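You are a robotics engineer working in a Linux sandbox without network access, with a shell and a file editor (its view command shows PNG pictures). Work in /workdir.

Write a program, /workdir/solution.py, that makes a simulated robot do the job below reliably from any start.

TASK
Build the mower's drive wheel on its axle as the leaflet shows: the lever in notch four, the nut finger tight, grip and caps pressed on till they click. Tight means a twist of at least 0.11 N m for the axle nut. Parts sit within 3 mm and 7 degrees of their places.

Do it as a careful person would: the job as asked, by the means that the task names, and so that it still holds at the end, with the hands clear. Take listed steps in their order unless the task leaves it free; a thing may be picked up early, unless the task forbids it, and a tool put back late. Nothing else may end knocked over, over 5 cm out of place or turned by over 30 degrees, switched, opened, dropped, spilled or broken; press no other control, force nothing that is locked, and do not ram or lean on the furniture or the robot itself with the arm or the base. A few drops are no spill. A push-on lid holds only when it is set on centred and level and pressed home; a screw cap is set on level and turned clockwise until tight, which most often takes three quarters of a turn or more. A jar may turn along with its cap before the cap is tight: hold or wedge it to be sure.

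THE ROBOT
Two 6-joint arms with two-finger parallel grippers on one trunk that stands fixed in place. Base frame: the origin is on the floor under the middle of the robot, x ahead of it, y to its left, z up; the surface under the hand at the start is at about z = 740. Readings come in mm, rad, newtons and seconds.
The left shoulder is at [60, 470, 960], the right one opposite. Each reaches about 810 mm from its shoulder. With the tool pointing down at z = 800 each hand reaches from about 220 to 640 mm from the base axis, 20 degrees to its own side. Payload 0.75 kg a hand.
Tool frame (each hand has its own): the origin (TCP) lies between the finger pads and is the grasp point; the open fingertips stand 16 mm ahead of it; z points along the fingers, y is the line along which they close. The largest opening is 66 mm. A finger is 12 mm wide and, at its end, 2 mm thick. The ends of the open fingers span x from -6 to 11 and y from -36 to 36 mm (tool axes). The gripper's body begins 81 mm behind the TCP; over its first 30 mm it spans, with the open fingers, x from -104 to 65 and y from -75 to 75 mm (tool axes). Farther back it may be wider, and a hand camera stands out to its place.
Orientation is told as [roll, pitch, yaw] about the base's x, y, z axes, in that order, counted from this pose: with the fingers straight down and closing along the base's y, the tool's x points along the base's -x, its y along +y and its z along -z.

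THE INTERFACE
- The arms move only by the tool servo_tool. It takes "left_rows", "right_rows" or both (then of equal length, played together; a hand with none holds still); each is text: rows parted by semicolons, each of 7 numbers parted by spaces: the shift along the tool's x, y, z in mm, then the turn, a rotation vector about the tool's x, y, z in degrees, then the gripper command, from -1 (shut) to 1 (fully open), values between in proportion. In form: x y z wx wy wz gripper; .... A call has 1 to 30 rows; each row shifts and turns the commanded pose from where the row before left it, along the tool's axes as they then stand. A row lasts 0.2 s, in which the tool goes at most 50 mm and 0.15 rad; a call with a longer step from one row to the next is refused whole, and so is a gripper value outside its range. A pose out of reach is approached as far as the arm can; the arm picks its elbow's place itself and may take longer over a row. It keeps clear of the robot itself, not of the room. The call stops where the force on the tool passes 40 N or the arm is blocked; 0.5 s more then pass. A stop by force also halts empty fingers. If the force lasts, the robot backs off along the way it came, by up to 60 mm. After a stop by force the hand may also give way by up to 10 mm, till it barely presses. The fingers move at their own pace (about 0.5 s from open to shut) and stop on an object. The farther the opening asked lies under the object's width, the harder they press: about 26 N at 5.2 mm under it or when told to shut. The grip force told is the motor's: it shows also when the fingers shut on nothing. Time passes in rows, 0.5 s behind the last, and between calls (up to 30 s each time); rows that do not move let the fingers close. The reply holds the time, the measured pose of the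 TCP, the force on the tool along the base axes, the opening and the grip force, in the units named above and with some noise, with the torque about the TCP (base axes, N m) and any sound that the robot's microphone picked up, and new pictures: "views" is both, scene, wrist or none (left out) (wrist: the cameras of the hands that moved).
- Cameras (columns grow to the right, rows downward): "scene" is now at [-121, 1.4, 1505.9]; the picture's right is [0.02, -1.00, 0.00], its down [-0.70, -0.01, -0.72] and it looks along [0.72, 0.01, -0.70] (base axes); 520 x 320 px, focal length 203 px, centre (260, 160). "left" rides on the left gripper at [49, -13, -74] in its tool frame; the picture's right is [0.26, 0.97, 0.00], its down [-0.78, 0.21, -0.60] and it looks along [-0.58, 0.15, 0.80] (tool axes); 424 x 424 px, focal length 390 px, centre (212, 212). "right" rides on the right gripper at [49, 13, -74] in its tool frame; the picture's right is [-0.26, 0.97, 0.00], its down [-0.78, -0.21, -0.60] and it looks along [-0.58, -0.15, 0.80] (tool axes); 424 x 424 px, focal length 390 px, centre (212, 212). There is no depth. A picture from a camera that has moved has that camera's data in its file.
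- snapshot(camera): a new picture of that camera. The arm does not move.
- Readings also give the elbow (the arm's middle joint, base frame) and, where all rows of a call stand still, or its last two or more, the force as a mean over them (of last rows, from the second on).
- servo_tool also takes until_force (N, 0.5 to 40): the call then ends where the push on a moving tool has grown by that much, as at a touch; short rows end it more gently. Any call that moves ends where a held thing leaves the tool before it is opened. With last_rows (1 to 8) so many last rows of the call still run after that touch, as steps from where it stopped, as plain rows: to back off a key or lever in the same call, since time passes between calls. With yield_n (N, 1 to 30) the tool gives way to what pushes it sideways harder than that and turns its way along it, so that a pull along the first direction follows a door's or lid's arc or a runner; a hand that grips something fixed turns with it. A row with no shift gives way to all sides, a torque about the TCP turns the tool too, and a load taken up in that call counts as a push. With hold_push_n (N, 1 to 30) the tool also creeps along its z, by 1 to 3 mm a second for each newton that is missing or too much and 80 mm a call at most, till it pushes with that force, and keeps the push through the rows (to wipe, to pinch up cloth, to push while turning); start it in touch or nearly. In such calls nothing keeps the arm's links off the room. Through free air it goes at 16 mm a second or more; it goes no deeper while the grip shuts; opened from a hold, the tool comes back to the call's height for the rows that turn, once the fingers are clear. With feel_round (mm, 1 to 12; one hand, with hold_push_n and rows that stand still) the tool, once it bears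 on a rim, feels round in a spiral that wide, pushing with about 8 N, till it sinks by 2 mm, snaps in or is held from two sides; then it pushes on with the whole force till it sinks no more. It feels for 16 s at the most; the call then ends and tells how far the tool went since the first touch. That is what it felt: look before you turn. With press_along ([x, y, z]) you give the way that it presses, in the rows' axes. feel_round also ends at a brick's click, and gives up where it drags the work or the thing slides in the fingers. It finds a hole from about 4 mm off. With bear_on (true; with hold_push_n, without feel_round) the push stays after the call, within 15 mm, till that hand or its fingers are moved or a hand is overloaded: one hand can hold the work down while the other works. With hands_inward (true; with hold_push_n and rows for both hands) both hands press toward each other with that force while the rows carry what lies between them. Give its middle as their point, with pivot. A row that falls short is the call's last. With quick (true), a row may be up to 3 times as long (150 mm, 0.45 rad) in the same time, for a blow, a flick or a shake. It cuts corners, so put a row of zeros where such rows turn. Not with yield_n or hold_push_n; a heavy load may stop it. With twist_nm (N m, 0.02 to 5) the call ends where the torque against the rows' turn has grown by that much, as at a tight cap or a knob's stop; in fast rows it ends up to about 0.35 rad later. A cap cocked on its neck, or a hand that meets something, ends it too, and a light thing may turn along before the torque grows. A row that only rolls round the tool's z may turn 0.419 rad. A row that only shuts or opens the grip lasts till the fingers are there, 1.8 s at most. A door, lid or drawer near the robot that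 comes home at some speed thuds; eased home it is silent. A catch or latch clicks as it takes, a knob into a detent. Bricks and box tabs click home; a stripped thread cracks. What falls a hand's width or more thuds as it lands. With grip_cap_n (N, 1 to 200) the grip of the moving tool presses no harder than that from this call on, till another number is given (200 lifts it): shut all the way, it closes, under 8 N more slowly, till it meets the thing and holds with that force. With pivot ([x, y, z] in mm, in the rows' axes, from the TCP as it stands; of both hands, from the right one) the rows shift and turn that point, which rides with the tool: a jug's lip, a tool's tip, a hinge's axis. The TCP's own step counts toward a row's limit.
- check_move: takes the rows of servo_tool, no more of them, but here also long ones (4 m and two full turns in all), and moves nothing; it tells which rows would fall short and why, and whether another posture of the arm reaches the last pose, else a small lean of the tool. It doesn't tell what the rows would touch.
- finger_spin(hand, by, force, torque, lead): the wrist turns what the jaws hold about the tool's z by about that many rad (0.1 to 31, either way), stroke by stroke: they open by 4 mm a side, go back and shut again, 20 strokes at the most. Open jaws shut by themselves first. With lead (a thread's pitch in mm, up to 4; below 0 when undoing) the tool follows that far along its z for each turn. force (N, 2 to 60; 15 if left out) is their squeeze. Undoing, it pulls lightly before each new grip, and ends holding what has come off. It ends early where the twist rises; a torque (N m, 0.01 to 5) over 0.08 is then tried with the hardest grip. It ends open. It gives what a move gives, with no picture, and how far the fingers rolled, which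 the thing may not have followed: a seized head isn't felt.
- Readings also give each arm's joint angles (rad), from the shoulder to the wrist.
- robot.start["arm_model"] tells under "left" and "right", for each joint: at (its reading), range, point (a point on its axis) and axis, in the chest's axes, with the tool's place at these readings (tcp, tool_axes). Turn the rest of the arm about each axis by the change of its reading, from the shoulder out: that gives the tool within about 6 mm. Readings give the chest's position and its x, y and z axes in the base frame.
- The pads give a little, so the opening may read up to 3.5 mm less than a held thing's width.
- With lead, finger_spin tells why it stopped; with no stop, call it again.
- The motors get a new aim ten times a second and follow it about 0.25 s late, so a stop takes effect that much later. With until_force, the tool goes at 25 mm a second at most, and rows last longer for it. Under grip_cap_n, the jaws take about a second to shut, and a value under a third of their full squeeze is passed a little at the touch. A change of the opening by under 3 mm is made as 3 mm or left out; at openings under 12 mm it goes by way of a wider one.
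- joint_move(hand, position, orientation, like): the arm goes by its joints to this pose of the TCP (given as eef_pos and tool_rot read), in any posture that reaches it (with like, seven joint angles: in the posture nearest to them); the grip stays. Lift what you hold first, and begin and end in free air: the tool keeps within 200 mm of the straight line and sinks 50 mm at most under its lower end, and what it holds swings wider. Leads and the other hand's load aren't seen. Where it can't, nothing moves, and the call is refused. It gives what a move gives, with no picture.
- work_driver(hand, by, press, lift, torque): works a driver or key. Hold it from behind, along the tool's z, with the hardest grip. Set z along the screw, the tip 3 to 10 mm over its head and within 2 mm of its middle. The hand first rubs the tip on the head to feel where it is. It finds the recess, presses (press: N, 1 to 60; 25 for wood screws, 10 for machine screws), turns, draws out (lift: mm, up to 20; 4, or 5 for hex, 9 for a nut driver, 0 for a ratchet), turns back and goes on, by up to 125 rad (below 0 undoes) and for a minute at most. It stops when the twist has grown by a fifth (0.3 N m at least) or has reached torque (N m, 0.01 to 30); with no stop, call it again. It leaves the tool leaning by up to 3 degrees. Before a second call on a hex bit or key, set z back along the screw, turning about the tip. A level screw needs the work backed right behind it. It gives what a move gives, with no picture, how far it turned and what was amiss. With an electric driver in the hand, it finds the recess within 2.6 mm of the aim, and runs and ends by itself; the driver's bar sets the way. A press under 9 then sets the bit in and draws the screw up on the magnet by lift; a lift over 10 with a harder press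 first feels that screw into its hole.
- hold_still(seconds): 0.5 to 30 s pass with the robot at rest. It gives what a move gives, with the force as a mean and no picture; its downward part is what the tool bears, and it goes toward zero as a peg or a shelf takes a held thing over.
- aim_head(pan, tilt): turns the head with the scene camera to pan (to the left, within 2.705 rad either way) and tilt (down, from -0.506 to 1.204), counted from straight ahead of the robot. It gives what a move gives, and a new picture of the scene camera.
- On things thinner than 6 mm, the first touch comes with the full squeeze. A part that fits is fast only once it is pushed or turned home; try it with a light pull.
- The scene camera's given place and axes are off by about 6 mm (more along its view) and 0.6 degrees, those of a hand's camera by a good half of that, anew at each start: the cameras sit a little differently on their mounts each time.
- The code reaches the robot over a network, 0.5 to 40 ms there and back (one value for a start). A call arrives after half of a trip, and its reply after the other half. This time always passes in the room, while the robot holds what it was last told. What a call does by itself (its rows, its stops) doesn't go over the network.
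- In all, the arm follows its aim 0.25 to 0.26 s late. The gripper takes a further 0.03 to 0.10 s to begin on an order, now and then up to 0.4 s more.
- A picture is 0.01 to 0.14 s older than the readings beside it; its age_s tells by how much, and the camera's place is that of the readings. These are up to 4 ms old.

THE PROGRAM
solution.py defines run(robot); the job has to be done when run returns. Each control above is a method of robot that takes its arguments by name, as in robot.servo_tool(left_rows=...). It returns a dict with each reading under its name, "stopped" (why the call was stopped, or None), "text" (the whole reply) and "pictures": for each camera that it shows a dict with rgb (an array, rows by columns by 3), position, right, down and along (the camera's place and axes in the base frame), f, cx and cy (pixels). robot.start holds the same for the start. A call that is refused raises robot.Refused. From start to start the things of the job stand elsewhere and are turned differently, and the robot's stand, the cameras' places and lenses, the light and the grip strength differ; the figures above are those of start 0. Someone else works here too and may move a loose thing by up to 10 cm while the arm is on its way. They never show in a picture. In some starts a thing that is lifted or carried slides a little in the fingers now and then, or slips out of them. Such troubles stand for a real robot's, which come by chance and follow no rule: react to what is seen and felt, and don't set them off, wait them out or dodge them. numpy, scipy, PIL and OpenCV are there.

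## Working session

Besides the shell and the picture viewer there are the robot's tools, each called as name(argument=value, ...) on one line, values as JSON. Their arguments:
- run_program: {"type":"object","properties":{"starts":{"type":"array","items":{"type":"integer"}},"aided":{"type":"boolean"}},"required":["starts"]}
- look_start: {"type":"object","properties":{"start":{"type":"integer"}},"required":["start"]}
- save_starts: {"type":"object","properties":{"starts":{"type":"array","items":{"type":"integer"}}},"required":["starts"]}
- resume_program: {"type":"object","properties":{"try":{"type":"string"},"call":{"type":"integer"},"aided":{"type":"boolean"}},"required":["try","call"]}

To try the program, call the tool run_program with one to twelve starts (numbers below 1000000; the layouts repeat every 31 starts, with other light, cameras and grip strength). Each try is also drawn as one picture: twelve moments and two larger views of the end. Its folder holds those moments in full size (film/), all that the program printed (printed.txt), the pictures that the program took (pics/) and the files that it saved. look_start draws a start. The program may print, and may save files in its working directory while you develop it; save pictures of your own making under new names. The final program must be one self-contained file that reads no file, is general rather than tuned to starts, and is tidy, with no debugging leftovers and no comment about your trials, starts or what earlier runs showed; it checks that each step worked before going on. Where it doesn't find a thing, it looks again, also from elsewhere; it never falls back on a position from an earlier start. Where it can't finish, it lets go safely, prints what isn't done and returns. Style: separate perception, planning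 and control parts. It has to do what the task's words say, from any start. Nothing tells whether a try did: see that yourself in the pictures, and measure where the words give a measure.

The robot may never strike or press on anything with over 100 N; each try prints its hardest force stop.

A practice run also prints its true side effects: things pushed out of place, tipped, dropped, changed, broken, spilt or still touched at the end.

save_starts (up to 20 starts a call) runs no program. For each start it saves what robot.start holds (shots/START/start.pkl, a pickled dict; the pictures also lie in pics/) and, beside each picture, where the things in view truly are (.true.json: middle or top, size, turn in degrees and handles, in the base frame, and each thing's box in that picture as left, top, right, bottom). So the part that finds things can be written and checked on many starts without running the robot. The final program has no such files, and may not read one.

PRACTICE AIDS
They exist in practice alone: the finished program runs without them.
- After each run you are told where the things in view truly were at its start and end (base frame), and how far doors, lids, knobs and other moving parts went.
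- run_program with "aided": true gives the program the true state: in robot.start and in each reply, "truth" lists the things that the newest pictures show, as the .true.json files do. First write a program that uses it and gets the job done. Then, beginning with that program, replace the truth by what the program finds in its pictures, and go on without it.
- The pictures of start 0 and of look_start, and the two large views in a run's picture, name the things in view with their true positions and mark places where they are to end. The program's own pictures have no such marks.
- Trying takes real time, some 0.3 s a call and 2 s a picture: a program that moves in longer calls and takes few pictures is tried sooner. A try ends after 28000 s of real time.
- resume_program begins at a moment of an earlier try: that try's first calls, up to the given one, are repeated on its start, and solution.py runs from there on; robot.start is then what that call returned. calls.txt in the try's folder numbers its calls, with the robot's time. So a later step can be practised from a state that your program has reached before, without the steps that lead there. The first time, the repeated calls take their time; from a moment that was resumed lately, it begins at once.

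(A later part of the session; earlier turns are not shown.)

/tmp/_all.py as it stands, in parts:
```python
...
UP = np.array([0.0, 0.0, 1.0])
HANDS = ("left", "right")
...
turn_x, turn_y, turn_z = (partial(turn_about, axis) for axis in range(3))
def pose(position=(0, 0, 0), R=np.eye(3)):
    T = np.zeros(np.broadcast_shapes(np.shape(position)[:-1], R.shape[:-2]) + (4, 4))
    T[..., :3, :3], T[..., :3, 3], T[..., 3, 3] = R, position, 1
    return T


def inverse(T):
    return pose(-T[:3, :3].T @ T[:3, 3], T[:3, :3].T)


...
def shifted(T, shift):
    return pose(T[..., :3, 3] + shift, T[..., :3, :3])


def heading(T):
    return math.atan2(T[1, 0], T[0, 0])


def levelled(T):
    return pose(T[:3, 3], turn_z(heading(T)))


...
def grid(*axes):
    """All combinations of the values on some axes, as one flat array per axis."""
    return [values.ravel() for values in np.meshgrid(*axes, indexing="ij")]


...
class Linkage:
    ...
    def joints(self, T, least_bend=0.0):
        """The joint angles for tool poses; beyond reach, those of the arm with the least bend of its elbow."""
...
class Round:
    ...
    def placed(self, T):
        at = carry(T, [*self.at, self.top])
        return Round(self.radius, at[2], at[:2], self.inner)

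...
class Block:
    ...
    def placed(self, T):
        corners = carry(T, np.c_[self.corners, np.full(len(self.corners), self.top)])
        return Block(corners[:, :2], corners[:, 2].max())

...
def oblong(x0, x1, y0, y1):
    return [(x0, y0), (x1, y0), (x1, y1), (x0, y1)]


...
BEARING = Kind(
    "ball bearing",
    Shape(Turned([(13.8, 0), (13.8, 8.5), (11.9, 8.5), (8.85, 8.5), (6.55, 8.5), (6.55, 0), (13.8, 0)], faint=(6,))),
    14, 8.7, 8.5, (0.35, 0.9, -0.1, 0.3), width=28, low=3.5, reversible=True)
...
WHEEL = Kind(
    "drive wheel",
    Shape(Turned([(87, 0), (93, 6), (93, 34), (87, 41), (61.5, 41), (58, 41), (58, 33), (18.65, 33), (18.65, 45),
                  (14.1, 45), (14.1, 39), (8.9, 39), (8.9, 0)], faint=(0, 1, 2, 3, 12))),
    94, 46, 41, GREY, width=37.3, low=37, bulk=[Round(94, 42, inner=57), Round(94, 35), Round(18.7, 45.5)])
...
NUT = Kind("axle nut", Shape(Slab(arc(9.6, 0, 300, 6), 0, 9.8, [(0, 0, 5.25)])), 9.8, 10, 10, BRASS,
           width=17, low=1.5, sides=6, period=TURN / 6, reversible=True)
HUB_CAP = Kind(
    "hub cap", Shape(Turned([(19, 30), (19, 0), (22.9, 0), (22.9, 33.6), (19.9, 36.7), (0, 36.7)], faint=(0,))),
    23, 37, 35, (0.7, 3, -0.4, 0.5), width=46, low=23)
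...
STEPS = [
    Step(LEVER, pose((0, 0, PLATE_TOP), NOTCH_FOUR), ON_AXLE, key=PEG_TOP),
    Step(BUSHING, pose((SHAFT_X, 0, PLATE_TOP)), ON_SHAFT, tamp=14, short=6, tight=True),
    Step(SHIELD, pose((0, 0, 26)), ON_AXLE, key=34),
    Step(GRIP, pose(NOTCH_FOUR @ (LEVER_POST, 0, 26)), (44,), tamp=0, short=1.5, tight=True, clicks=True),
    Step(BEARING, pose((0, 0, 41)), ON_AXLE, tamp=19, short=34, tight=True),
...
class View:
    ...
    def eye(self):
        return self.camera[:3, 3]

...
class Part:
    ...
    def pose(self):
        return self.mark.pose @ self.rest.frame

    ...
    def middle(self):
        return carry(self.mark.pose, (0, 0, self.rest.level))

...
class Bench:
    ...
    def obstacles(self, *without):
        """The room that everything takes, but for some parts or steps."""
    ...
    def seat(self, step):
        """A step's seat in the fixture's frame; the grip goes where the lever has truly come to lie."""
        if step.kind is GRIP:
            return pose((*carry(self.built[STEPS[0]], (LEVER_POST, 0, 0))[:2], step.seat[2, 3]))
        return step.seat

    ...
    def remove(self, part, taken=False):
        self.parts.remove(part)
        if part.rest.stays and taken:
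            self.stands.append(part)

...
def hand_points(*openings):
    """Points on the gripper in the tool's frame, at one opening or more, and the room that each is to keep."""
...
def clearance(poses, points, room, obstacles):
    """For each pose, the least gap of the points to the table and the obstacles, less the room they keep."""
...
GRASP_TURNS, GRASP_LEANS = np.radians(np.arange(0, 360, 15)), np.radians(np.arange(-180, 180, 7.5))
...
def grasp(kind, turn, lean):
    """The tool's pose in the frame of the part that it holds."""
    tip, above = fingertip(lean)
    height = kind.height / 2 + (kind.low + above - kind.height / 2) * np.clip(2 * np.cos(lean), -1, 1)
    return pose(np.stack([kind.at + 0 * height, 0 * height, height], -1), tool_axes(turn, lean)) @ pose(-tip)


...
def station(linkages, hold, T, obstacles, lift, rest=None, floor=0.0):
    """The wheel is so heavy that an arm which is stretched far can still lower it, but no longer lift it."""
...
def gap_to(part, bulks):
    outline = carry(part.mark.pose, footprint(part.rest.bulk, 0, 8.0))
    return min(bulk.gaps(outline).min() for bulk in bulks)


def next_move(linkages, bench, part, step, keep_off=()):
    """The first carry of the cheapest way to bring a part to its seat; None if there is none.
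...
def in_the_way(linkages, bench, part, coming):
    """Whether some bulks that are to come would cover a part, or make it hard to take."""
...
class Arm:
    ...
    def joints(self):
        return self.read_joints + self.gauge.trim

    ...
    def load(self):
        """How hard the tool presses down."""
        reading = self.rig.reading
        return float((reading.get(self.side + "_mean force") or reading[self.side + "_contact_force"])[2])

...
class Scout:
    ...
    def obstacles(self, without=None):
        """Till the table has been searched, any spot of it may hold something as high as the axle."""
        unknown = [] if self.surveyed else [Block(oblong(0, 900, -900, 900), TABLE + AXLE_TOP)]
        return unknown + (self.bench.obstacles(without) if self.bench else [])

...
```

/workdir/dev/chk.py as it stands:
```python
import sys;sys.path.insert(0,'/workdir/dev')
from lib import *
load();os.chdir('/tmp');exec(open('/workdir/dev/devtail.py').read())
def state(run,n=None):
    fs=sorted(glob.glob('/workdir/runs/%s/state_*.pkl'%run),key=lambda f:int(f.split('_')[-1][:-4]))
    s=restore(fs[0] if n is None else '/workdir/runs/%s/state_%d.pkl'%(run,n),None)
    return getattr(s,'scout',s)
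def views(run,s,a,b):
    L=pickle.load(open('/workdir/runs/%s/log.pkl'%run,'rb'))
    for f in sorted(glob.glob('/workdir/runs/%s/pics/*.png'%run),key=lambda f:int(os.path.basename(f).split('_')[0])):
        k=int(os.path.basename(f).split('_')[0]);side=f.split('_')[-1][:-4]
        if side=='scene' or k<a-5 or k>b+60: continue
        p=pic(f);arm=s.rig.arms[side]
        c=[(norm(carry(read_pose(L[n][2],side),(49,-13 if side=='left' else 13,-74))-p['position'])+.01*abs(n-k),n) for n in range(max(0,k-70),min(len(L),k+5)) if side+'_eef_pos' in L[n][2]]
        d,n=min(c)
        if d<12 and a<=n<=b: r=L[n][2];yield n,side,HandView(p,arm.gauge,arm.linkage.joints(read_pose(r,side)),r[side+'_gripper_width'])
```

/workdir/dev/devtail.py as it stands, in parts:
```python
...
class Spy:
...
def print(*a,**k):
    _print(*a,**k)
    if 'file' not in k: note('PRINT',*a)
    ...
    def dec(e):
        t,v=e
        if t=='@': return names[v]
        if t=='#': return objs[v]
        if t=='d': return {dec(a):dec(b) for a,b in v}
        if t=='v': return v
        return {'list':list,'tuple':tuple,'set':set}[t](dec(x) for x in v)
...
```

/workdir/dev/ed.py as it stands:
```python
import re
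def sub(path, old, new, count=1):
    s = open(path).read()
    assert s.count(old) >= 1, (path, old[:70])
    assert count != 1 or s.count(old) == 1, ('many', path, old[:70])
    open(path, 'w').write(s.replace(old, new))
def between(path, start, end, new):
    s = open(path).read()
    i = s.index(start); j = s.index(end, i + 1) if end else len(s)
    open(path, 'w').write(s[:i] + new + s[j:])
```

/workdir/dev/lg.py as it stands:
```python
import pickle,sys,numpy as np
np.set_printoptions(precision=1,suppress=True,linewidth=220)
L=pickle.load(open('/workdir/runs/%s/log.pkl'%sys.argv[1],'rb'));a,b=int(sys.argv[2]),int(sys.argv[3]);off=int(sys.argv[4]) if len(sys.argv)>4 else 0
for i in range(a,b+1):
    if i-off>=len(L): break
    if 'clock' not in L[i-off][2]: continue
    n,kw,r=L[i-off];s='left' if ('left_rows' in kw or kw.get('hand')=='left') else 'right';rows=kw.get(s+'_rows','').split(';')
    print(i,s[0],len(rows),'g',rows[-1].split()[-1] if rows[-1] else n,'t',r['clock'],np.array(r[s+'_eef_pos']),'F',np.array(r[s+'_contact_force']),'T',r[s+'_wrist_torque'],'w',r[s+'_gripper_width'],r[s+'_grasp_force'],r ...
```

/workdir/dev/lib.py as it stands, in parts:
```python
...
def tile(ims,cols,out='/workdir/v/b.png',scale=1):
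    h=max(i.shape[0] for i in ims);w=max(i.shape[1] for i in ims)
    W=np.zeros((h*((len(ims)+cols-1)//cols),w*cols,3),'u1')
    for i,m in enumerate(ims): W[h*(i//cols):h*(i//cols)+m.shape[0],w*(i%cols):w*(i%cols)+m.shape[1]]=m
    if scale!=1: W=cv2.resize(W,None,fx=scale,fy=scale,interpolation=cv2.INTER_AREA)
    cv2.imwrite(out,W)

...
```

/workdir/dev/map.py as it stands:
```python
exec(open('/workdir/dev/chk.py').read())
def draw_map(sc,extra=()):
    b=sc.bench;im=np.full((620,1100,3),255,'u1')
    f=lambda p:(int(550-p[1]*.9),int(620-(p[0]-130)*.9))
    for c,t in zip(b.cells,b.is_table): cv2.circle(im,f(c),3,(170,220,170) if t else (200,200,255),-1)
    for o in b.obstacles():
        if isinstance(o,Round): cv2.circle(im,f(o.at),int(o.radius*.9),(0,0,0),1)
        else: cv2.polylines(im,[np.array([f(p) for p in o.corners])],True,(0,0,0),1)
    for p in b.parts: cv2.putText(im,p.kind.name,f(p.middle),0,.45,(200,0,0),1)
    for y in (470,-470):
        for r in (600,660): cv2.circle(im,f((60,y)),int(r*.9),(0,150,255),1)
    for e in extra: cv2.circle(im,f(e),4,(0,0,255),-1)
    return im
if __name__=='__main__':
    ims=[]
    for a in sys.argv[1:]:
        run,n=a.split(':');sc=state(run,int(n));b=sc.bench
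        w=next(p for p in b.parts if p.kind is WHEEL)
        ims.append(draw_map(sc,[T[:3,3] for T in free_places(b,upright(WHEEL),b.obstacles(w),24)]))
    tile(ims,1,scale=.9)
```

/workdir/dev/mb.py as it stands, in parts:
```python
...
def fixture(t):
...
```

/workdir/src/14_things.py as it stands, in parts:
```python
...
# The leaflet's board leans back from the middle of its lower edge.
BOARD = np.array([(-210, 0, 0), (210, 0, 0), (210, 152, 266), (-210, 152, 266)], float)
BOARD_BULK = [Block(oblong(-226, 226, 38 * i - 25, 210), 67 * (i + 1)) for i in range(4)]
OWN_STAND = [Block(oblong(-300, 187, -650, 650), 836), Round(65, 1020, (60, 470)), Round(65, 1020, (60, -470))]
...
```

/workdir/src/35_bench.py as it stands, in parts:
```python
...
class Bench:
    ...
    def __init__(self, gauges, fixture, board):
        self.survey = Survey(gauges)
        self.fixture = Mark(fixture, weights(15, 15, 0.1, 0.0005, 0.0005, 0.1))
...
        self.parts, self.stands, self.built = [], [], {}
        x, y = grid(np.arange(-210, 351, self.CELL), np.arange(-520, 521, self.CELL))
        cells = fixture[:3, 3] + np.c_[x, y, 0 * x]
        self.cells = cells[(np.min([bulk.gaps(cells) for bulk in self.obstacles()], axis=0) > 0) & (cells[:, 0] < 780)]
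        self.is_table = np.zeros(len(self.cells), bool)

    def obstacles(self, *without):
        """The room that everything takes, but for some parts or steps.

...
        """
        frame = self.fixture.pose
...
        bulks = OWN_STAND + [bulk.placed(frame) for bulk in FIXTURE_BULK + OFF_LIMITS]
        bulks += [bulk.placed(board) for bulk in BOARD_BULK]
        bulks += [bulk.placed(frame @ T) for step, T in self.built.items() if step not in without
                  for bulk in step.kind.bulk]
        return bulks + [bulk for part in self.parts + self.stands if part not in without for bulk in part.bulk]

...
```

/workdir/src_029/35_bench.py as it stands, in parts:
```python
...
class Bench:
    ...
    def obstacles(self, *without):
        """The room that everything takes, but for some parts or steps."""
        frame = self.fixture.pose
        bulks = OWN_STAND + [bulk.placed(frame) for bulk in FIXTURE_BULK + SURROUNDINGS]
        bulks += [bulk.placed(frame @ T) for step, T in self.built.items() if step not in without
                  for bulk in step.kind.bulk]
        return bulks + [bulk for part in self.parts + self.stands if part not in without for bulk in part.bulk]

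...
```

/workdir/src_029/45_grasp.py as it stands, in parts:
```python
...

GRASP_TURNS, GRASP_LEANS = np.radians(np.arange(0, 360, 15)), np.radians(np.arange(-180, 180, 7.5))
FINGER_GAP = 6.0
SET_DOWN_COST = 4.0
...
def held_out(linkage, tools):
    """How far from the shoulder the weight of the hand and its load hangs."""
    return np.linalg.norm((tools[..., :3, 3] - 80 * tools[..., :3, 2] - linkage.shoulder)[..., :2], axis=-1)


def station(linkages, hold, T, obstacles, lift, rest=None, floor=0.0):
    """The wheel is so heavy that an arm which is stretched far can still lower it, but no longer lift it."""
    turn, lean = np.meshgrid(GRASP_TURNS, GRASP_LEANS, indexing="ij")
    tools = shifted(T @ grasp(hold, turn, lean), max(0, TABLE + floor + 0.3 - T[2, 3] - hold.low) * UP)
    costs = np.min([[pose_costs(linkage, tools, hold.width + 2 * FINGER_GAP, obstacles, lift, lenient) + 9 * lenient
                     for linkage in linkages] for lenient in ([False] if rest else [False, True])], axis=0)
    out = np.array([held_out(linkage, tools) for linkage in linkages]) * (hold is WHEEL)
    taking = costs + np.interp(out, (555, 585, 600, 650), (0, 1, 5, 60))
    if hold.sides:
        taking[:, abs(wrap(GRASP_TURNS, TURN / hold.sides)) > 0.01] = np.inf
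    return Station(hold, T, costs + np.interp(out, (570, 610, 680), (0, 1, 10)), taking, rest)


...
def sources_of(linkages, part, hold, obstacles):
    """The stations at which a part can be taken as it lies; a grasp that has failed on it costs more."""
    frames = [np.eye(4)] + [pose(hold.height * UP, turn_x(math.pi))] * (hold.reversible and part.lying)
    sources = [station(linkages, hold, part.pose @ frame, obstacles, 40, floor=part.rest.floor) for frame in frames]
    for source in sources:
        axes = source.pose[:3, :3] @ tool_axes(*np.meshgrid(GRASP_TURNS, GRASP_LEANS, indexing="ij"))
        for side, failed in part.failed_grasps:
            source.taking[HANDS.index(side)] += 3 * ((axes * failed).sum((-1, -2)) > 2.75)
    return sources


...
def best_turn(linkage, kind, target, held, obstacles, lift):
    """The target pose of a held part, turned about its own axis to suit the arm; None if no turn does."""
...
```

```bash
cd /workdir && python3 - <<'E'
exec(open('/workdir/dev/ed.py').read())
sub('src/14_things.py','(210, 135, 265), (-210, 135, 265)','(210, 152, 266), (-210, 152, 266)')
sub('src/14_things.py','oblong(-228, 228, 34 * i - 15, 210)','oblong(-226, 226, 38 * i - 25, 210)')
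sub('src/35_bench.py','        self.board = inverse(fixture) @ board\n','        self.board = board\n')
sub('src/35_bench.py','''        """The room that everything takes, but for some parts or steps."""
        frame = self.fixture.pose
''','''        """The room that everything takes, but for some parts or steps.

        The board was seen by the scene camera alone, and is as far off as the fixture was in that picture.
        """
        frame = self.fixture.pose
        board = shifted(self.board, (frame - self.fixture.expected)[:3, 3])
''')
sub('src/35_bench.py','bulk.placed(frame @ self.board)','bulk.placed(board)')
E
grep -n "def restore" -A22 dev/devtail.py | head -50; ./st 029_start41 "drive wheel" | cut -c1-170 | head -40
```

```text
56:def restore(path,robot):
57-    root,memo=_pk.load(open(path,'rb'));names=_named();names['robot']=robot
58-    objs={i:_rebuild(c) for i,(c,_) in memo.items()}
59-    def dec(e):
60-        t,v=e
61-        if t=='@': return names[v]
62-        if t=='#': return objs[v]
63-        if t=='d': return {dec(a):dec(b) for a,b in v}
64-        if t=='v': return v
65-        return {'list':list,'tuple':tuple,'set':set}[t](dec(x) for x in v)
66-    for i,(c,d) in memo.items(): objs[i].__dict__.update({k:dec(v) for k,v in d.items()})
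67-    return dec(root)
68-def resumed(robot):
69-    import glob
70-    if robot.start['clock']<1: return None
71-    for path,call,clock,code in FORCE:
72-        if abs(clock-robot.start['clock'])<3:
73-            job=restore('/workdir/runs/'+path+'.pkl',robot);_N[0]=call;job.rig.reading=robot.start;bench=job.bench
74-            exec(code,{**globals(),**locals()});return job
75-    key='%.1f %s %s'%(robot.start['clock'],np.round(robot.start['left_eef_pos']),np.round(robot.start['right_eef_pos']))
76-    for f in sorted(glob.glob('/workdir/runs/*/state_*.pkl'),reverse=True)[:400]:
77-        if RESUME and not any(r in f for r in RESUME): continue
78-        s=restore(f,robot);r=s.rig.reading

 496 CHECKPOINT drive wheel
 496 drive wheel left cost 11.4 lean 45.0 via None
 497 aim [0.7 0.1 -0.4]
 499 aim [0.1 0 -0.]
 504 lower [1.1 -1.2 -0.8] 2.1
 505 shut drive wheel 37.0 off [1.4 0.6 0.2 0 0. -1.4]
 507 held 0.66 479 37.0 [0. 0.2 -0.8 -0.2 0.2 -0.2]
 509 aim [0.5 -0.2 1.5]
 511 STOP the arm was blocked
 512 aim [0.3 0.4 0.1]
 512 PRINT the left arm was stopped on its way: stopped in row 26 (left hand): the arm was blocked; the commanded pose is now the measured one
 516 held 0.7 479 37.0 [0.1 0 0.3 0 0.3 0.]
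 517 aim [0.2 -0.2 1.4]
 518 STOP the arm was blocked
 519 aim [-0.4 1. -2.1]
 519 PRINT the left arm was stopped on its way: stopped in row 14 (left hand): the arm was blocked; the commanded pose is now the measured one
 523 held 0.72 408 36.9 [10.6 -1.1 7.1 1.1 17.8 0.8]
 524 aim [0.2 -0.1 1.2]
 525 STOP the arm was blocked
 526 aim [0.3 -0.3 -0.1]
 526 PRINT the left arm was stopped on its way: stopped in row 13 (left hand): the arm was blocked; the commanded pose is now the measured one
 528 STOP the arm was blocked
 529 aim [0.3 0.1 -0.9]
 529 PRINT the left arm was stopped: stopped in row 10 (left hand): the arm was blocked; the commanded pose is now the measured one
 532 aim [-0.2 0.5 0.]
 533 STOP the arm was blocked
 534 aim [1.6 -0.7 3.4]
 545 aim [1.5 -1. 7.5]
 546 drive wheel left cost 7.7 lean 15.0 via [346. 68. 740.]
 546 ball bearing left cost 4.7 lean -0.0 via [306. -52. 740.]
 547 aim [-1.2 0.5 1.]
 552 lower [3.3 -3.2 3.6] 1.5
 553 lower [1.9 -1.3 -0.3] 1.3
 554 shut ball bearing 26.8 off [2.4 0 -0.3 0.2 0 0.1]
 556 held 0.65 386 26.8 [0.2 -0.1 -0.6 0 0.7 0.]
 557 aim [0.1 -0.2 0.4]
 559 held 0.62 387 26.8 [0. 0 -0.1 -0.1 -0.7 -0.]
 566 aim [0.2 -0.6 0.8]
 571 lower [-0.5 0.8 1.4] 1.0
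```

```bash
cd /workdir && python3 dev/lg.py 029_start41 500 516 | cut -c1-200; cat dev/t4.py | head -60
```

```text
500 l 27 g 1.0000 t 876.9 [508.  223.8 822.5] F [-6.3  5.5  0.6] T [-0.1, -0.05, -0.08] w 65.9 0.0 [0.731, 0.976, 0.0, 0.962, -0.623, 1.602, -0.955]
501 l 2 g 0.4939 t 878.2 [508.2 223.6 822.5] F [-3.5  4.1  0.9] T [-0.01, -0.03, -0.03] w 48.8 0.0 [0.731, 0.976, 0.0, 0.96, -0.623, 1.604, -0.962]
502 l 7 g 0.4939 t 880.1 [508.5 223.9 797.6] F [-0.4 -0.5  1.1] T [0.04, 0.05, 0.06] w 48.8 0.0 [0.731, 1.018, 0.0, 0.965, -0.625, 1.562, -0.944]
503 l 3 g 0.4939 t 881.3 [512.7 221.  798.3] F [-5.4  4.6  1.8] T [0.07, 0.06, 0.07] w 48.8 0.1 [0.731, 1.019, 0.0, 0.955, -0.628, 1.55, -0.949]
504 l 9 g 0.4939 t 883.6 [510.1 223.2 782.2] F [-4.5  4.7  2.1] T [-0.06, -0.06, -0.04] w 48.8 0.1 [0.731, 1.051, 0.0, 0.955, -0.628, 1.539, -0.948]
505 l 2 g -1.0000 t 884.8 [509.8 223.  782.1] F [-1.5  0.7  2.3] T [0.04, 0.44, 0.22] w 37.0 33.2 [0.733, 1.051, 0.0, 0.953, -0.628, 1.541, -0.949]
506 l 6 g -1.0000 t 886.5 [508.3 223.6 782.9] F [ 6.9 -6.8 -6.8] T [-0.14, -0.11, -0.03] w 37.0 32.8 [0.733, 1.049, 0.0, 0.956, -0.625, 1.545, -0.953]
507 l 8 g -1.0000 t 888.6 [504.2 227.1 800.9] F [ 2.3 -0.4 -6.4] T [-0.15, -0.07, -0.07] w 37.0 33.4 [0.733, 1.011, 0.0, 0.976, -0.623, 1.583, -0.981]
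508 l 16 g -1.0000 t 892.5 [504.4 226.2 893.4] F [-1.1  1.1 -7. ] T [-0.17, 0.01, -0.04] w 37.0 33.3 [0.733, 0.874, 0.0, 0.918, -0.632, 1.74, -1.112]
509 l 1 g joint_move t 893.2 [504.9 226.  894.9] F [-0.6  0.4 -5.3] T [-0.13, -0.01, -0.03] w 37.0 32.9 [0.733, 0.874, 0.0, 0.913, -0.634, 1.744, -1.112]
510 l 30 g -1.0000 t 900.2 [519.2  49.8 937.7] F [-7.3  7.7 -5.4] T [0.11, 0.13, 0.02] w 37.0 32.5 [0.801, 0.922, 0.0, 0.536, -0.187, 1.438, 0.853]
511 l 30 g -1.0000 t 905.9 [ 494.5 -100.6  903.9] F [-6.9  7.3 -4.2] T [-0.02, -0.01, 0.05] w 37.0 32.8 [0.864, 1.014, 0.0, 0.616, 0.281, 0.801, 2.772]
512 l 1 g joint_move t 906.7 [ 494.7 -100.3  904. ] F [ 4.6 -5.9 -2.8] T [0.1, 0.13, -0.04] w 37.0 33.4 [0.864, 1.016, 0.0, 0.611, 0.276, 0.806, 2.773]
513 l 3 g -1.0000 t 907.8 [ 494.9 -100.1  903.4] F [ 4.  -6.2 -2.4] T [0.13, 0.09, 0.01] w 37.0 33.0 [0.864, 1.016, 0.0, 0.613, 0.276, 0.805, 2.77]
514 l 3 g -1.0000 t 909.0 [495.  -98.7 902.3] F [-5.1  5.3 -5.6] T [-0.07, -0.02, 0.02] w 37.0 32.8 [0.864, 1.016, 0.0, 0.616, 0.271, 0.81, 2.77]
515 l 2 g -1.0000 t 909.9 [494.  -97.6 902.5] F [ 1.1 -2.  -7.2] T [-0.04, -0.04, -0.01] w 37.0 33.1 [0.864, 1.014, 0.0, 0.611, 0.265, 0.824, 2.772]
516 l 1 g -1.0000 t 910.6 [494.  -97.6 903. ] F [ 0.9 -1.4 -6.5] T [-0.09, -0.05, 0.02] w 37.0 32.6 [0.864, 1.014, 0.0, 0.611, 0.265, 0.824, 2.772]
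exec(open('/workdir/dev/chk.py').read())
from multiprocessing import Pool
def put(b,p,m): b.remove(p,True);q=Part(m.rest,m.target@inverse(m.rest.frame));b.parts.append(q);return q
def one(d):
    run=d.split('/')[-1];sc=state(run);b=sc.bench;lk=[a.linkage for a in sc.rig.arms.values()];out=[];t0=time.time()
    for p in b.parts: p.failed_grasps=[]
    def clear(step,*stops):
        coming=[k.placed(T) for T in (b.fixture.pose@b.seat(step),*stops) for k in step.kind.bulk];txt=''
        for p in list(b.parts):
            if p.kind is not step.kind and in_the_way(lk,b,p,coming):
                m=next_move(lk,b,p,next(l for l in STEPS if l.kind is p.kind and l not in b.built),coming);txt+='[%s %s]'%(p.kind.name,m and round(m.cost))
                if m: put(b,p,m)
        return txt
    for i,step in enumerate(STEPS):
        txt=clear(step);parts=[p for p in b.parts if p.kind is step.kind]
        for k in range(4):
            plans=[(p,next_move(lk,b,p,step)) for p in parts];plans=[x for x in plans if x[1]]
            if not plans: txt+='NONE';p=parts[0];break
            p,m=min(plans,key=lambda x:x[1].cost)
            txt+='%s%d'%(m.side[0],abs(np.degrees(math.asin(m.grasp[2,0]))))+('' if k else '(%.0f)'%m.cost if m.cost>2 else '')
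            if step.kind is WHEEL: txt+='{%.0f}'%held_out(lk[HANDS.index(m.side)],p.pose@m.frame@m.grasp)
            if m.rest is None: break
            if step.kind is WHEEL: txt+=clear(step,m.target)
            p=put(b,p,m);parts=[p];txt+='>'
        b.remove(p,True);b.built[step]=b.seat(step)
        if step.tight:
            c=tamping_pose(lk,b,step,m.side);txt+='/'+('NONE' if c is None else '%s%d'%(c[0][0],abs(np.degrees(math.asin(c[1][2,0])))))
        if step.kind is NUT:
            s=best_sweep(lk,b,step,[]);txt+='/'+('NONE' if s is None else '%s%d:%d'%(s.side[0],np.degrees(s.lean),np.degrees(s.first-s.last)))
        out.append(txt)
    print(run[4:],' '.join(out),'%.0fs'%(time.time()-t0),flush=True)
Pool(2).map(one,[d for a in sys.argv[1:] for d in sorted(glob.glob('/workdir/runs/'+a))],1)
```

```bash
cd /workdir && python3 - <<'E'
exec(open('/workdir/dev/ed.py').read())
sub('src/45_grasp.py','''    """The wheel is so heavy that an arm which is stretched far can still lower it, but no longer lift it."""''','''    """The wheel is so heavy that a stretched arm can only lower it, and one stretched farther can't even hold it."""''')
sub('src/45_grasp.py','''    out = np.array([held_out(linkage, tools) for linkage in linkages]) * (hold is WHEEL)
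''','''    out = np.array([held_out(linkage, tools) for linkage in linkages]) * (hold is WHEEL)
    costs += 2 * np.sin(lean) ** 2 * (hold is WHEEL)
''')
sub('src/45_grasp.py','np.interp(out, (570, 610, 680), (0, 1, 10))','np.interp(out, (570, 610, 640, 680), (0, 1, 8, 50))')
sub('dev/devtail.py','''    return dec(root)
''','''    for o in objs.values():
        if isinstance(o,Bench) and not hasattr(o,'board'): o.board=shifted(o.fixture.pose@pose((0,270,0)),(o.fixture.expected-o.fixture.pose)[:3,3])
    return dec(root)
''')
sub('dev/t4.py',"            if m.rest is None: break\n","            if step.kind is WHEEL and m.rest is None: txt+='<%.0f>'%held_out(lk[HANDS.index(m.side)],best_turn(lk[HANDS.index(m.side)],WHEEL,m.target,inverse(m.grasp),b.obstacles(p),80)@m.grasp)\n            if m.rest is None: break\n")
E
python3 dev/t4.py '029_start*' '017_start17' '017_start20' '023_start19' '023_start12' '023_start14' '017_start6' '017_start9' '011_start3' 2>&1 | cut -c1-260 | head -30
```

```text
start15 [hub cap 4]r7 r15/r2 r7 r90(9)>r44/r0 r7/r0 r7 l29 r7 r7/r0 [ball bearing 7]l37(4){554}<615> r7/r0 l22 r0/r0:185 r7/r0 40s
start16 r7 r15/r2 r7 r52(4)/r0 l29/r0 r15 l29 r15 r15/r2 [ball bearing 8]l37(4){544}<616> r7/r0 l29 l29/r0:185 r15/r0 25s
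start18 r7 r7/r0 r7 r44(3)/r0 r7/r0 r7 r15 r7 r7/r0 l0(6){449}>r15{584}<537> r7/r0 l37(2) l37(3)/r0:185 r7/r0 25s
start31 [hub cap 4]r0 r15/l0 r7 r59(4)/r0 l15/l0 r15 l15 r15 r15/l0 l15{520}<571> l15/l0 l15 l15/r0:185 r7/r0 24s
start2 l22(6)>r0 l22/r4 r7 r82(8)>r44/r0 r7/r0 r15 l29 r15 r15/r4 l37(4){502}<614> r22/r0 l22 l29/r0:185 r22/r0 44s
start32 r7 l7/l0 r7 r82(8)>r44/r0 l15/r0 r15 l15 r15 r15/l0 l15{495}<572> l29/r0 l15 l15/r0:185 r7/r0 27s
start35 r7 r7/r0 r7 r59(5)/r0 r22/r0 r7 l37(2) r7 r7/r0 l15(9){576}[hub cap 4]>r22{585}<533> l37(2)/r0 l37(2) l37(2)/r0:185 r7/r0 30s
start41 r0 r15/r2 r7 r60(9)>r44/r0 r7/r0 r15 l45(4) r15 r15/r4 l0(16){506}[ball bearing 4]>r44{598}<558> r7/r0 l44(4) l45(4)/r0:185 r22/r0 30s
start36 r15(5)>r0 r15/r0 r7 r82(8)>r44/r0 l22/r0 r7 r22 r7 r15/r0 [ball bearing 18]l37(4){553}<612> r7/r0 l22 l22/r0:185 r22/r0 53s
start8 r15(5)>r0 r7/r0 r7 r67(9)>r44/r0 r7/r0 r7 l22 r7 r7/r0 l29(4){552}<612> l22/r0 l22 r7/r0:185 r7/r0 47s
start42 [dust shield 4]r0 r7/r0 r7 r82(8)>r44/r0 r7/r0 r7 r15 r7 r7/r0 [axle nut 4]l37(7){550}<625> r15/r0 l29 r7/r0:185 r0/r0 57s
start20 r7 r7/r0 r0 r52(3)/r0 r7/r0 r7 l7(4)>r7 r7 r22/r0 l22(10){581}[ball bearing 4][axle nut 4]>r7{556}<532> r7/r0 l7(7)>r7 r7/r0:185 r7/r0 35s
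start17 r15(7)>r37 r7(5)>l22/l15 r37(3) l52(4)/r0 l22/l24 r7(8)>l22 l22 r7(5)>l22 r7(5)>l22/l15 [hub cap 20]l29(4){555}<613> l22/l24 l22 l22/l29:65 l22/l24 47s
start19 [dust shield 5]r37(2) l22/l15 r22 r52(3)/r0 l22/r15 r29(2) l22 r29 r29/l15 [ball bearing None]l29(4){546}<614> NONE/r15 l22 l22/r20:64 r22/r19 36s
start12 r0 l0/l0 r7 r52(3)/r0 r7/r0 r15 l15 r15 r15/l0 [hub cap 5]l15{538}<571> l15/r0 l15 l15/r0:185 r7/r0 37s
start14 r0 r7/r0 r0 r44(3)/r0 l29/r0 r7 l29 r7 r7/r0 l37(5){511}<617> l29/r0 l29 l29/r0:185 l29/r0 13s
start9 r7 r15/r0 r7 r44(3)/r0 r22/r0 r7 r7 r22 r7/r0 l37(7){511}<626> l29/r0 l29 r7/r0:185 l29/r0 27s
start6 r7 r15/r0 r7 r59(5)/r0 r22/r0 r15 r7 r7 r7/r0 [hub cap 4]l37(6){525}<621> l29/r0 l29 r7/r0:185 r7/r0 37s
multiprocessing.pool.RemoteTraceback: 
"""
Traceback (most recent call last):
  File "/workdir/dev/t4.py", line 18, in one
    if not plans: txt+='NONE';p=parts[0];break
                                ~~~~~^^^
IndexError: list index out of range
```

```bash
cd /workdir && ls runs | grep -E "start(19|50|17|48)$" | tr '\n' ' '; tail -3 runs/023_start19/printed.txt | cut -c1-200; cat > /tmp/a.py <<'E'
exec(open('/workdir/dev/map.py').read().split("if __name__")[0])
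ims=[]
for run in ('023_start19','017_start17'):
    sc=state(run);b=sc.bench
    print([(p.kind.name,p.middle[:2].round()) for p in b.parts if p.kind in (BEARING,HUB_CAP,WHEEL)],b.fixture.pose[:2,3])
    ims.append(draw_map(sc)[120:])
tile(ims,1,scale=.8)
E
python3 /tmp/a.py 2>&1 | head -c 1500
```

```text
007_start17 008_start17 009_start17 017_start17 022_start17 023_start17 023_start19 The wheel is built.
[('ball bearing', array([615., -26.])), ('drive wheel', array([580., 316.])), ('hub cap', array([365.,  66.])), ('ball bearing', array([437., 307.]))] [503.7 -15.8]
[('drive wheel', array([591., 302.])), ('hub cap', array([667., -48.])), ('ball bearing', array([414.,  54.])), ('ball bearing', array([398., -44.]))] [551.5  32.4]
```

View /workdir/v/b.png

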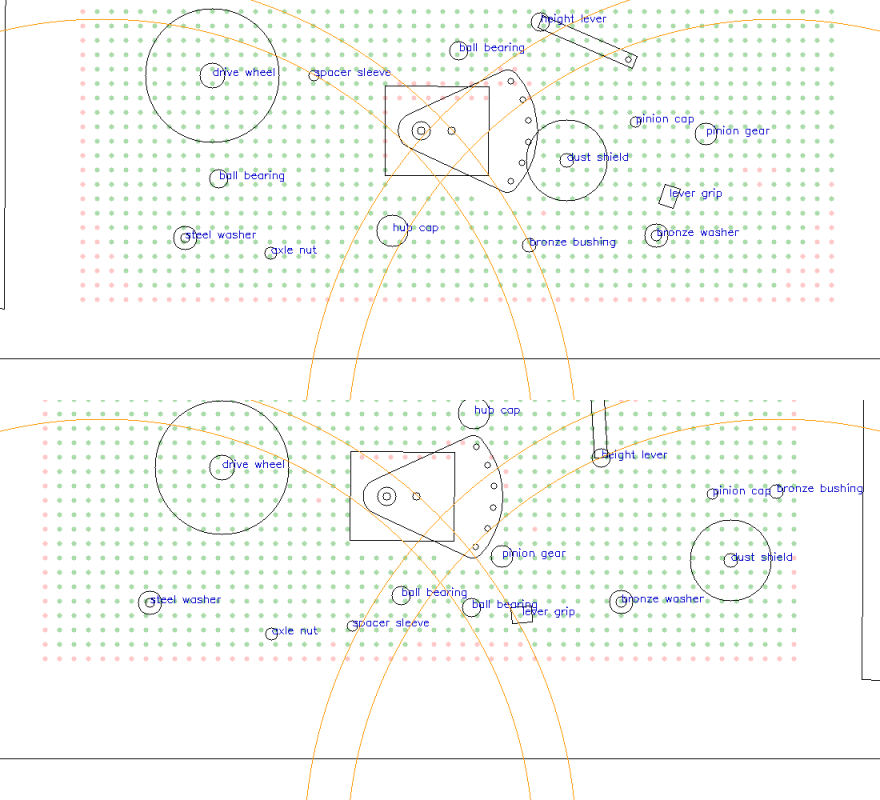

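```bash
cd /workdir && grep -E "ball bearing (left|right) cost|hub cap (left|right) cost" runs/023_start19/notes.txt runs/023_start17/notes.txt | cut -c1-160; cat > /tmp/a.py <<'E'
exec(open('/workdir/dev/chk.py').read())
for run,kind,x in (('023_start19',BEARING,600),('017_start17',HUB_CAP,600)):
    sc=state(run);b=sc.bench;lk=[a.linkage for a in sc.rig.arms.values()]
    p=next(p for p in b.parts if p.kind is kind and p.middle[0]>x);p.failed_grasps=[]
    for step in STEPS[:10]:
        s=station(lk,kind,p.pose,b.obstacles(),40);a,t,l=np.unravel_index(np.argmin(s.taking),s.taking.shape)
        coming=[k.placed(b.fixture.pose@b.seat(step)) for k in step.kind.bulk]
        m=next_move(lk,b,p,[s_ for s_ in STEPS if s_.kind is kind][-1],coming)
        print(step.kind.name,round(s.taking.min(),1),a,np.degrees(GRASP_LEANS[l]).round(),'gap',round(gap_to(p,coming)),in_the_way(lk,b,p,coming),m and round(m.cost,1))
        q=next(q for q in b.parts if q.kind is step.kind and q is not p);b.remove(q,True);b.built[step]=b.seat(step)
E
python3 /tmp/a.py 2>&1 | head -c 2500
```

```text
runs/023_start19/notes.txt: 245 ball bearing left cost 1.2 lean 22.0 via None
runs/023_start19/notes.txt: 345 ball bearing right cost 20.7 lean -38.0 via [290. -44. 740.]
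runs/023_start19/notes.txt: 531 ball bearing right cost 0.8 lean 22.0 via None
runs/023_start19/notes.txt: 943 hub cap right cost 0.9 lean 22.0 via None
runs/023_start17/notes.txt: 329 ball bearing left cost 1.3 lean 22.0 via None
runs/023_start17/notes.txt: 631 hub cap right cost 20.3 lean -53.0 via [366. -32. 740.]
runs/023_start17/notes.txt: 690 ball bearing left cost 1.3 lean 22.0 via None
runs/023_start17/notes.txt:1065 hub cap left cost 1.3 lean 22.0 via None
height lever inf 0 -180.0 gap 84 False None
bronze bushing inf 0 -180.0 gap 99 False None
dust shield inf 0 -180.0 gap 41 False None
lever grip inf 0 -180.0 gap 165 False None
ball bearing inf 0 -180.0 gap 84 False None
bronze washer inf 0 -180.0 gap 97 False None
spacer sleeve inf 0 -180.0 gap 89 False None
pinion gear inf 0 -180.0 gap 93 False None
pinion cap inf 0 -180.0 gap 100 False None
drive wheel inf 0 -180.0 gap 4 True None
height lever 12.5 1 53.0 gap 102 False 20.4
bronze bushing 12.5 1 53.0 gap 135 False 20.4
dust shield 12.5 1 53.0 gap 61 False 20.4
lever grip 12.5 1 53.0 gap 127 False 20.4
ball bearing 12.5 1 53.0 gap 104 False 20.4
bronze washer 12.5 1 53.0 gap 133 False 20.4
spacer sleeve 12.5 1 53.0 gap 109 False 20.4
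pinion gear 12.5 1 53.0 gap 130 False 20.4
pinion cap 12.5 1 53.0 gap 137 False 20.4
drive wheel 12.5 1 53.0 gap 24 True 20.4
```

```bash
cd /workdir && cat > /tmp/a.py <<'E'
exec(open('/workdir/dev/chk.py').read())
for run,kind,x in (('023_start19',BEARING,600),('017_start17',HUB_CAP,600)):
    sc=state(run);b=sc.bench;lk=[a.linkage for a in sc.rig.arms.values()]
    p=next(p for p in b.parts if p.kind is kind and p.middle[0]>x)
    b.parts=[q for q in b.parts if q is p or q.kind in (WHEEL,HUB_CAP,NUT)]
    turn,lean=grid(np.radians(np.arange(0,360,5)),np.radians(np.arange(-68,69,1)))
    tools=levelled(p.pose)@pose(R=turn_z(-heading(p.pose)))@grasp(kind,turn,lean)
    for a in (0,1):
        q=lk[a].joints(tools);q2=lk[a].joints(shifted(tools,40*UP))
        ok=(q[:,2]>0.41)&(q2[:,2]>0.41)
        if not ok.any(): print(run,a,'none');continue
        cl=np.full(len(q),-99.);cl[ok]=clearance(tools[ok],*hand_points(kind.width+12),b.obstacles())
        m=np.minimum((1.205-q[:,1])*300,cl+2.5)
        for i in np.argsort(-np.where(ok,m,-999))[:4]: print(run,a,np.degrees([turn[i],lean[i]]).round(),q[i],round(cl[i],1))
E
python3 /tmp/a.py 2>&1 | head -c 2500; python3 - <<'E'
import pickle
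d=pickle.load(open('/workdir/shots/0/start.pkl','rb'))
print(d['arm_model']['left']['range'])
E
sed -n '/ball bearing right cost 20.7/,+14p' runs/023_start19/notes.txt | cut -c1-150
```

```text
023_start19 0 [310.  54.] [-0.7  1.2  0.8 -0.6  0.3  0.7] -13.0
023_start19 0 [315.  54.] [-0.7  1.2  0.8 -0.3  0.2  0.3] -14.6
023_start19 0 [315.  53.] [-0.7  1.2  0.8 -0.3  0.2  0.3] -14.6
023_start19 0 [315.  52.] [-0.7  1.2  0.7 -0.2  0.3  0.3] -14.7
023_start19 1 [50. 40.] [ 0.6  1.2  0.8  0.3  0.5 -0.4] 1.7
023_start19 1 [55. 41.] [ 0.6  1.2  0.8  0.4  0.6 -0.6] 1.6
023_start19 1 [50. 41.] [ 0.6  1.2  0.8  0.3  0.5 -0.5] 1.6
023_start19 1 [50. 39.] [ 0.6  1.2  0.7  0.3  0.6 -0.4] 1.3
017_start17 0 none
017_start17 1 [45. 55.] [ 0.6  1.2  0.8  0.8  0.3 -0.9] 5.7
017_start17 1 [45. 54.] [ 0.6  1.2  0.8  0.7  0.3 -0.8] 6.0
017_start17 1 [45. 56.] [ 0.6  1.2  0.9  0.9  0.2 -1. ] 5.1
017_start17 1 [45. 57.] [ 0.6  1.2  0.9  1.   0.2 -1.1] 4.5
[[-3.05433, 3.05433], [-1.81514, 1.22173], [0.0, 0.0], [0.03491, 3.10669], [-3.05433, 3.05433], [-1.8326, 2.19911], [-3.05433, 3.05433]]
 345 ball bearing right cost 20.7 lean -38.0 via [290. -44. 740.]
 347   confirm 0.61 0.61 [0.4 0.3 0.4]
 349     line up [1.5 0.4] 0.0 0.0
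 350     line up [-0.2 -0.5] 0.0 1.880080855237793
 351     lower [-0.7 -0.2 -3.1] 2.3
 352     lower [2.2 1.9 6. ] -2.07
 353     lower [ 1.5  0.9 -3.1] 10.9
 354   shut ball bearing 26.6 off [-0.8 -0.  -3.2 -0.1 -0.1 -0.1]
 356   held 0.58 415 26.6 [-0.1 -0.1 -0.9  0.8  0.6 -0.6]
 358   held 0.61 417 26.6 [ 0.3  0.  -0.4  0.1  0.3 -0.1]
 364   confirm 0.58 0.58 [-0.5 -0.   0.6]
 364 spacer sleeve left cost 1.3 lean 22.0 via None
 366   confirm 0.76 0.76 [ 0.  -0.2 -0. ]
 369     line up [ 2.5 -2. ] 0.0 0.0
 370     line up [-1.2  0.9] 0.0 0.9623486232698042
```

```bash
cd /workdir && python3 - <<'E'
exec(open('/workdir/dev/ed.py').read())
sub('src/45_grasp.py','''GRASP_TURNS, GRASP_LEANS = np.radians(np.arange(0, 360, 15)), np.radians(np.arange(-180, 180, 7.5))
''','''GRASP_TURNS = np.radians(np.arange(0, 360, 15))
GRASP_LEANS = np.radians(np.r_[-180:30:7.5, 30:60:2.5, 60:180:7.5])   # finer where the arm reaches farthest
''')
sub('src/45_grasp.py','''    frames = [np.eye(4)] + [pose(hold.height * UP, turn_x(math.pi))] * (hold.reversible and part.lying)
''','''    frames = [np.eye(4)] + [pose(hold.height * UP, turn_x(math.pi))] * (hold.reversible and part.lying)
    frames += list(pose(R=turn_z(np.radians([5, 10])))) * (not hold.period and not part.lying)
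''')
E
python3 dev/t4.py '017_start17' '023_start19' '029_start36' '029_start2' 2>&1 | cut -c1-260 | head -30; ./st 029_start35 "ball bearing" | cut -c1-150 | head -60
```

```text
start19 [dust shield 5]r37(2) l22/l15 r22 r52(3)/r0 l22/r15 r29(2) l22 r29 r29/l15 [ball bearing 18]l29(4){550}<614> r22/r15 l22 l22/r20:64 r22/r19 55s
start17 r15(7)>r37 r7(5)>l22/l15 r37(3) r57(4)/r0 l22/l24 r7(8)>l22 l22 r7(5)>l22 r7(5)>l22/l15 [hub cap 20]l29(4){555}<613> l22/l24 l22 l22/l29:65 l22/l24 79s
start36 r15(5)>r0 r15/r0 r7 r82(8)>r44/r0 l22/r0 r7 r22 r7 r15/r0 [ball bearing 18]l37(4){553}<612> r7/r0 l22 l22/r0:185 r22/r0 79s
start2 l22(6)>r0 l22/r4 r7 r82(8)>r44/r0 r7/r0 r15 l29 r15 r15/r4 l37(4){505}<614> r15/r0 l22 l29/r0:185 r22/r0 70s

 243 CHECKPOINT ball bearing
 243 ball bearing right cost 1.1 lean 22.0 via None
 244 aim [-0.4 -0.1 0.]
 250 lower [-0.1 0.6 0.6] 1.3
 251 shut ball bearing 26.4 off [-0.6 0 0.4 -0.2 -0.1 0.1]
 253 held 0.57 340 26.4 [0.2 -0.1 0.5 0 -0.6 -0.]
 254 aim [0.3 0.4 0.6]
 255 held 0.65 340 26.4 [-0.7 -0.3 1.2 0.1 -0.4 0.]
 260 dipped 95 89.2 [-0.3 -1. 48.3 -0.5 0 0.1] [-0.7 -0.7 0.8] 26.4 505.9  => 91.0 t1
 264 dipped 80 76.8 [0.4 -0.7 35.9 -0.4 0.1 0.3] [0.6 1.7 4.2] 26.4 510.1  => 78.0 t1
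 266 down 75.9 [0.4 0 34.9 -0.2 -0.1 0.1] [-2.3 -1.4 6.] 26.4 511.6  => 77.0 t3
 272 aim [0.6 0.7 1.4]
 279 tamp [0.1 3.3 0.4] 6.4 19.6 right lean 0
 280 press 6 [0. 3.2 83.8] [0.5 -0.2 0.1] [-1.9 -0.8 6.2] 6.31 1
 281 press 12 [-0.7 2.6 81.5] [0.2 0 0.2] [0.7 3.6 11.1] 12.51 1
 282 press 13 [-0.5 2.7 81.4] [0.3 0 0.2] [0.3 2.8 22.] 21.61 1
 283 press 19 [-0.4 2.6 81.2] [0.4 -0.3 0.1] [3.7 5.4 27.8] 26.85 1
 284 press 25 [-0.5 2.6 81.2] [0.4 -0.3 0.2] [0.7 3.8 26.1] 24.67 1
 285 press 31 [-0.5 2.6 81.1] [0.3 -0.3 0.2] [-0.2 1.7 26.] 26.03 1
 286 press 37 [-0.3 2.7 80.9] [0.4 -0.3 0.3] [2.1 4.8 37.2] 38.03 1
 286 tamped 72.2 41.0
 291 aim [0.3 0.4 0.5]
 292 built ball bearing 0.77 0.71 261 [0.2 0.3 33.8 9.7 0.1 -0.1]
 292 TRUTH [450.0, -115.0, 819.0] yaw -74.0 tilt 10 z 72.0
 292 TRUTH [367.0, 254.0, 744.0] yaw 99.0 tilt 0 z 0.0
 292 PRINT the ball bearing stands 34 mm above its seat
 293 aim [-0.4 0.1 -0.5]
 299 tamp [0.4 0.7 1.3] 5.3 18.8 right lean 0
 300 press 6 [0.2 1. 83.4] [0.4 -0.2 -0.1] [-1.4 -2.4 4.6] 5.7 1
 301 press 12 [0.2 1.5 82.1] [0.2 0 -0.1] [-3.4 -1.3 13.9] 12.88 1
 302 press 18 [0.4 1.3 79.6] [0.3 -0.2 0.] [4.3 4. 19.5] 19.46 1
 303 press 19 [0.4 1.4 77.5] [0.3 -0.2 0.] [2.9 2.6 20.4] 19.97 1
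 304 press 20 [0.1 1.4 75.3] [0.3 -0.3 0.] [3.1 2.9 21.] 20.23 1
 305 press 21 [0.3 1.5 72.8] [0.3 -0.2 0.] [1.9 3.8 19.9] 20.31 1
 306 press 22 [0.3 1.2 70.4] [0.2 -0.2 0.] [2.5 2. 21.9] 20.8 1
 307 press 23 [0.2 1.2 65.7] [0.1 -0.1 0.] [3.5 3.7 20.] 20.25 1
 308 press 24 [0.4 1.4 60.3] [0.3 -0.1 0.1] [3.9 4.6 21.7] 21.62 1
 309 press 25 [0.1 1.4 53.3] [0.3 -0.1 0.] [4.8 5.3 20.3] 20.91 1
 310 press 26 [0.2 1.2 48.7] [0.3 -0.1 0.] [0.4 1.5 23.6] 22.47 1
 311 press 27 [0.4 1.3 48.6] [0.3 -0.1 0.] [-0.8 -0.3 32.3] 31.78 1
 312 press 30 [0.4 1.3 48.6] [0.3 -0.1 0.] [1.6 1.4 33.3] 33.69 1
 312 tamped 39.9 41.0
 317 aim [0.3 0.3 2.2]
 318 built ball bearing 0.76 0.76 200 [0 -0.1 -0.2 0.9 1.1 -0.]
 318 TRUTH [450.0, -115.0, 785.0] yaw -74.0 tilt 0 z 41.0
 318 TRUTH [367.0, 254.0, 744.0] yaw 99.0 tilt 0 z 0.0
 555 CHECKPOINT ball bearing
 555 ball bearing left cost 2.2 lean 38.0 via None
 556 aim [0.8 0.7 0.6]
 558 aim [-0.1 -0.1 -0.]
 563 lower [1.2 -0.8 1.] 1.9
 564 shut ball bearing 26.4 off [0.7 0 1.6 -0.1 0.1 -0.]
 566 held 0.68 374 26.4 [1.8 0.7 -1.9 -0.3 0.9 -0.3]
 567 aim [-0.1 0.1 0.2]
 569 held 0.77 367 26.4 [0. 0 -0.2 0.1 -0.5 0.]
 578 dipped 95 92.3 [-0.3 0.9 21.3 0.2 0.4 0.1] [-1.7 2.1 0.9] 26.4 1063.9  => 91.0 t1
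 583 dipped 80 78.4 [-0.7 0.4 7.3 0.1 0.3 -0.1] [-1.9 4.6 3.3] 26.4 1069.6  => 76.0 t4
 585 slid 78.0 [-0.3 0 7. -0.1 0.2 -0.1] [-1.6 4.9 5.4] 26.4 1070.6  => 76.0 t5
 587 down 77.7 [-0.1 -0.3 6.7 -0.2 0.1 -0.1] [-2.1 3.1 4.8] 26.4 1072.1  => 76.0 t3
```

```bash
cd /workdir && ./st 029_start35 "spacer sleeve" | grep -v " aim " | cut -c1-150 | head -16; grep -n -B9 -A8 "askew" runs/029_start36/notes.txt | grep -v "aim\|line up\|fixture" | cut -c1-150 | head -24
```

```text
 354 CHECKPOINT spacer sleeve
 354 spacer sleeve left cost 2.3 lean 38.0 via None
 363 lower [1.1 -0.6 -2.2] 1.7
 364 lower [1.7 -0.9 -1.5] -1.8
 365 lower [2. -1. -1.1] -2.4
 366 shut spacer sleeve 16.0 off [2.7 0 2.4 0 0.5 0.3]
 368 held 0.58 193 16.0 [1.4 1.9 -4.7 -0.8 -0.4 -0.7]
 371 held 0.64 184 16.0 [3.3 1.1 6.1 -1.2 16.4 -0.4]
 371 PRINT the spacer sleeve sits askew in the fingers
 375 held 0.63 183 16.0 [-0.1 0.1 0.1 -0.2 -0.2 -0.1]
 378 held 0.6 181 16.0 [-0.3 0.2 0 -0.5 -0.4 -0.2]
 385 spacer sleeve right cost 0.5 lean 15.0 via None
 398 lower [-1. 0.8 0.9] 2.3
 399 shut spacer sleeve 16.0 off [-1.2 0 0.5 -0.3 0 0.1]
 401 held 0.55 170 16.0 [0.8 0 -0.1 0.7 -0.8 0.2]
482- 536     lower [1.1 1.7 3.6] 1.8
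483- 537     lower [0.9 1.1 1.6] 1.32
484- 538     lower [0.6 0.8 0.4] 1.4
485- 539   shut ball bearing 26.6 off [ 0.9 -0.  -0.9  0.1  0.9 -0. ]
486- 541   held 0.61 387 26.6 [-0.  -0.  -0.  -0.1  1.1  0.1]
488- 544   held 0.66 107 26.6 [-2.6  2.7 -4.3  0.7 12.5 -0.8]
489: 544 PRINT the ball bearing sits askew in the fingers
490- 547   held 0.48 386 26.6 [ 3.2 -2.8  4.4 -0.8 -9.9  1. ]
492- 549   held 0.5 385 26.6 [-0.3 -0.1  0.5  0.   0.2 -0. ]
493- 555   confirm 0.42 0.42 [ 1.  -0.4 -0.1]
494- 555 drive wheel left cost 2.8 lean 38.0 via None
497- 559   confirm 0.78 0.78 [-0.1 -0.7  1.1]
```

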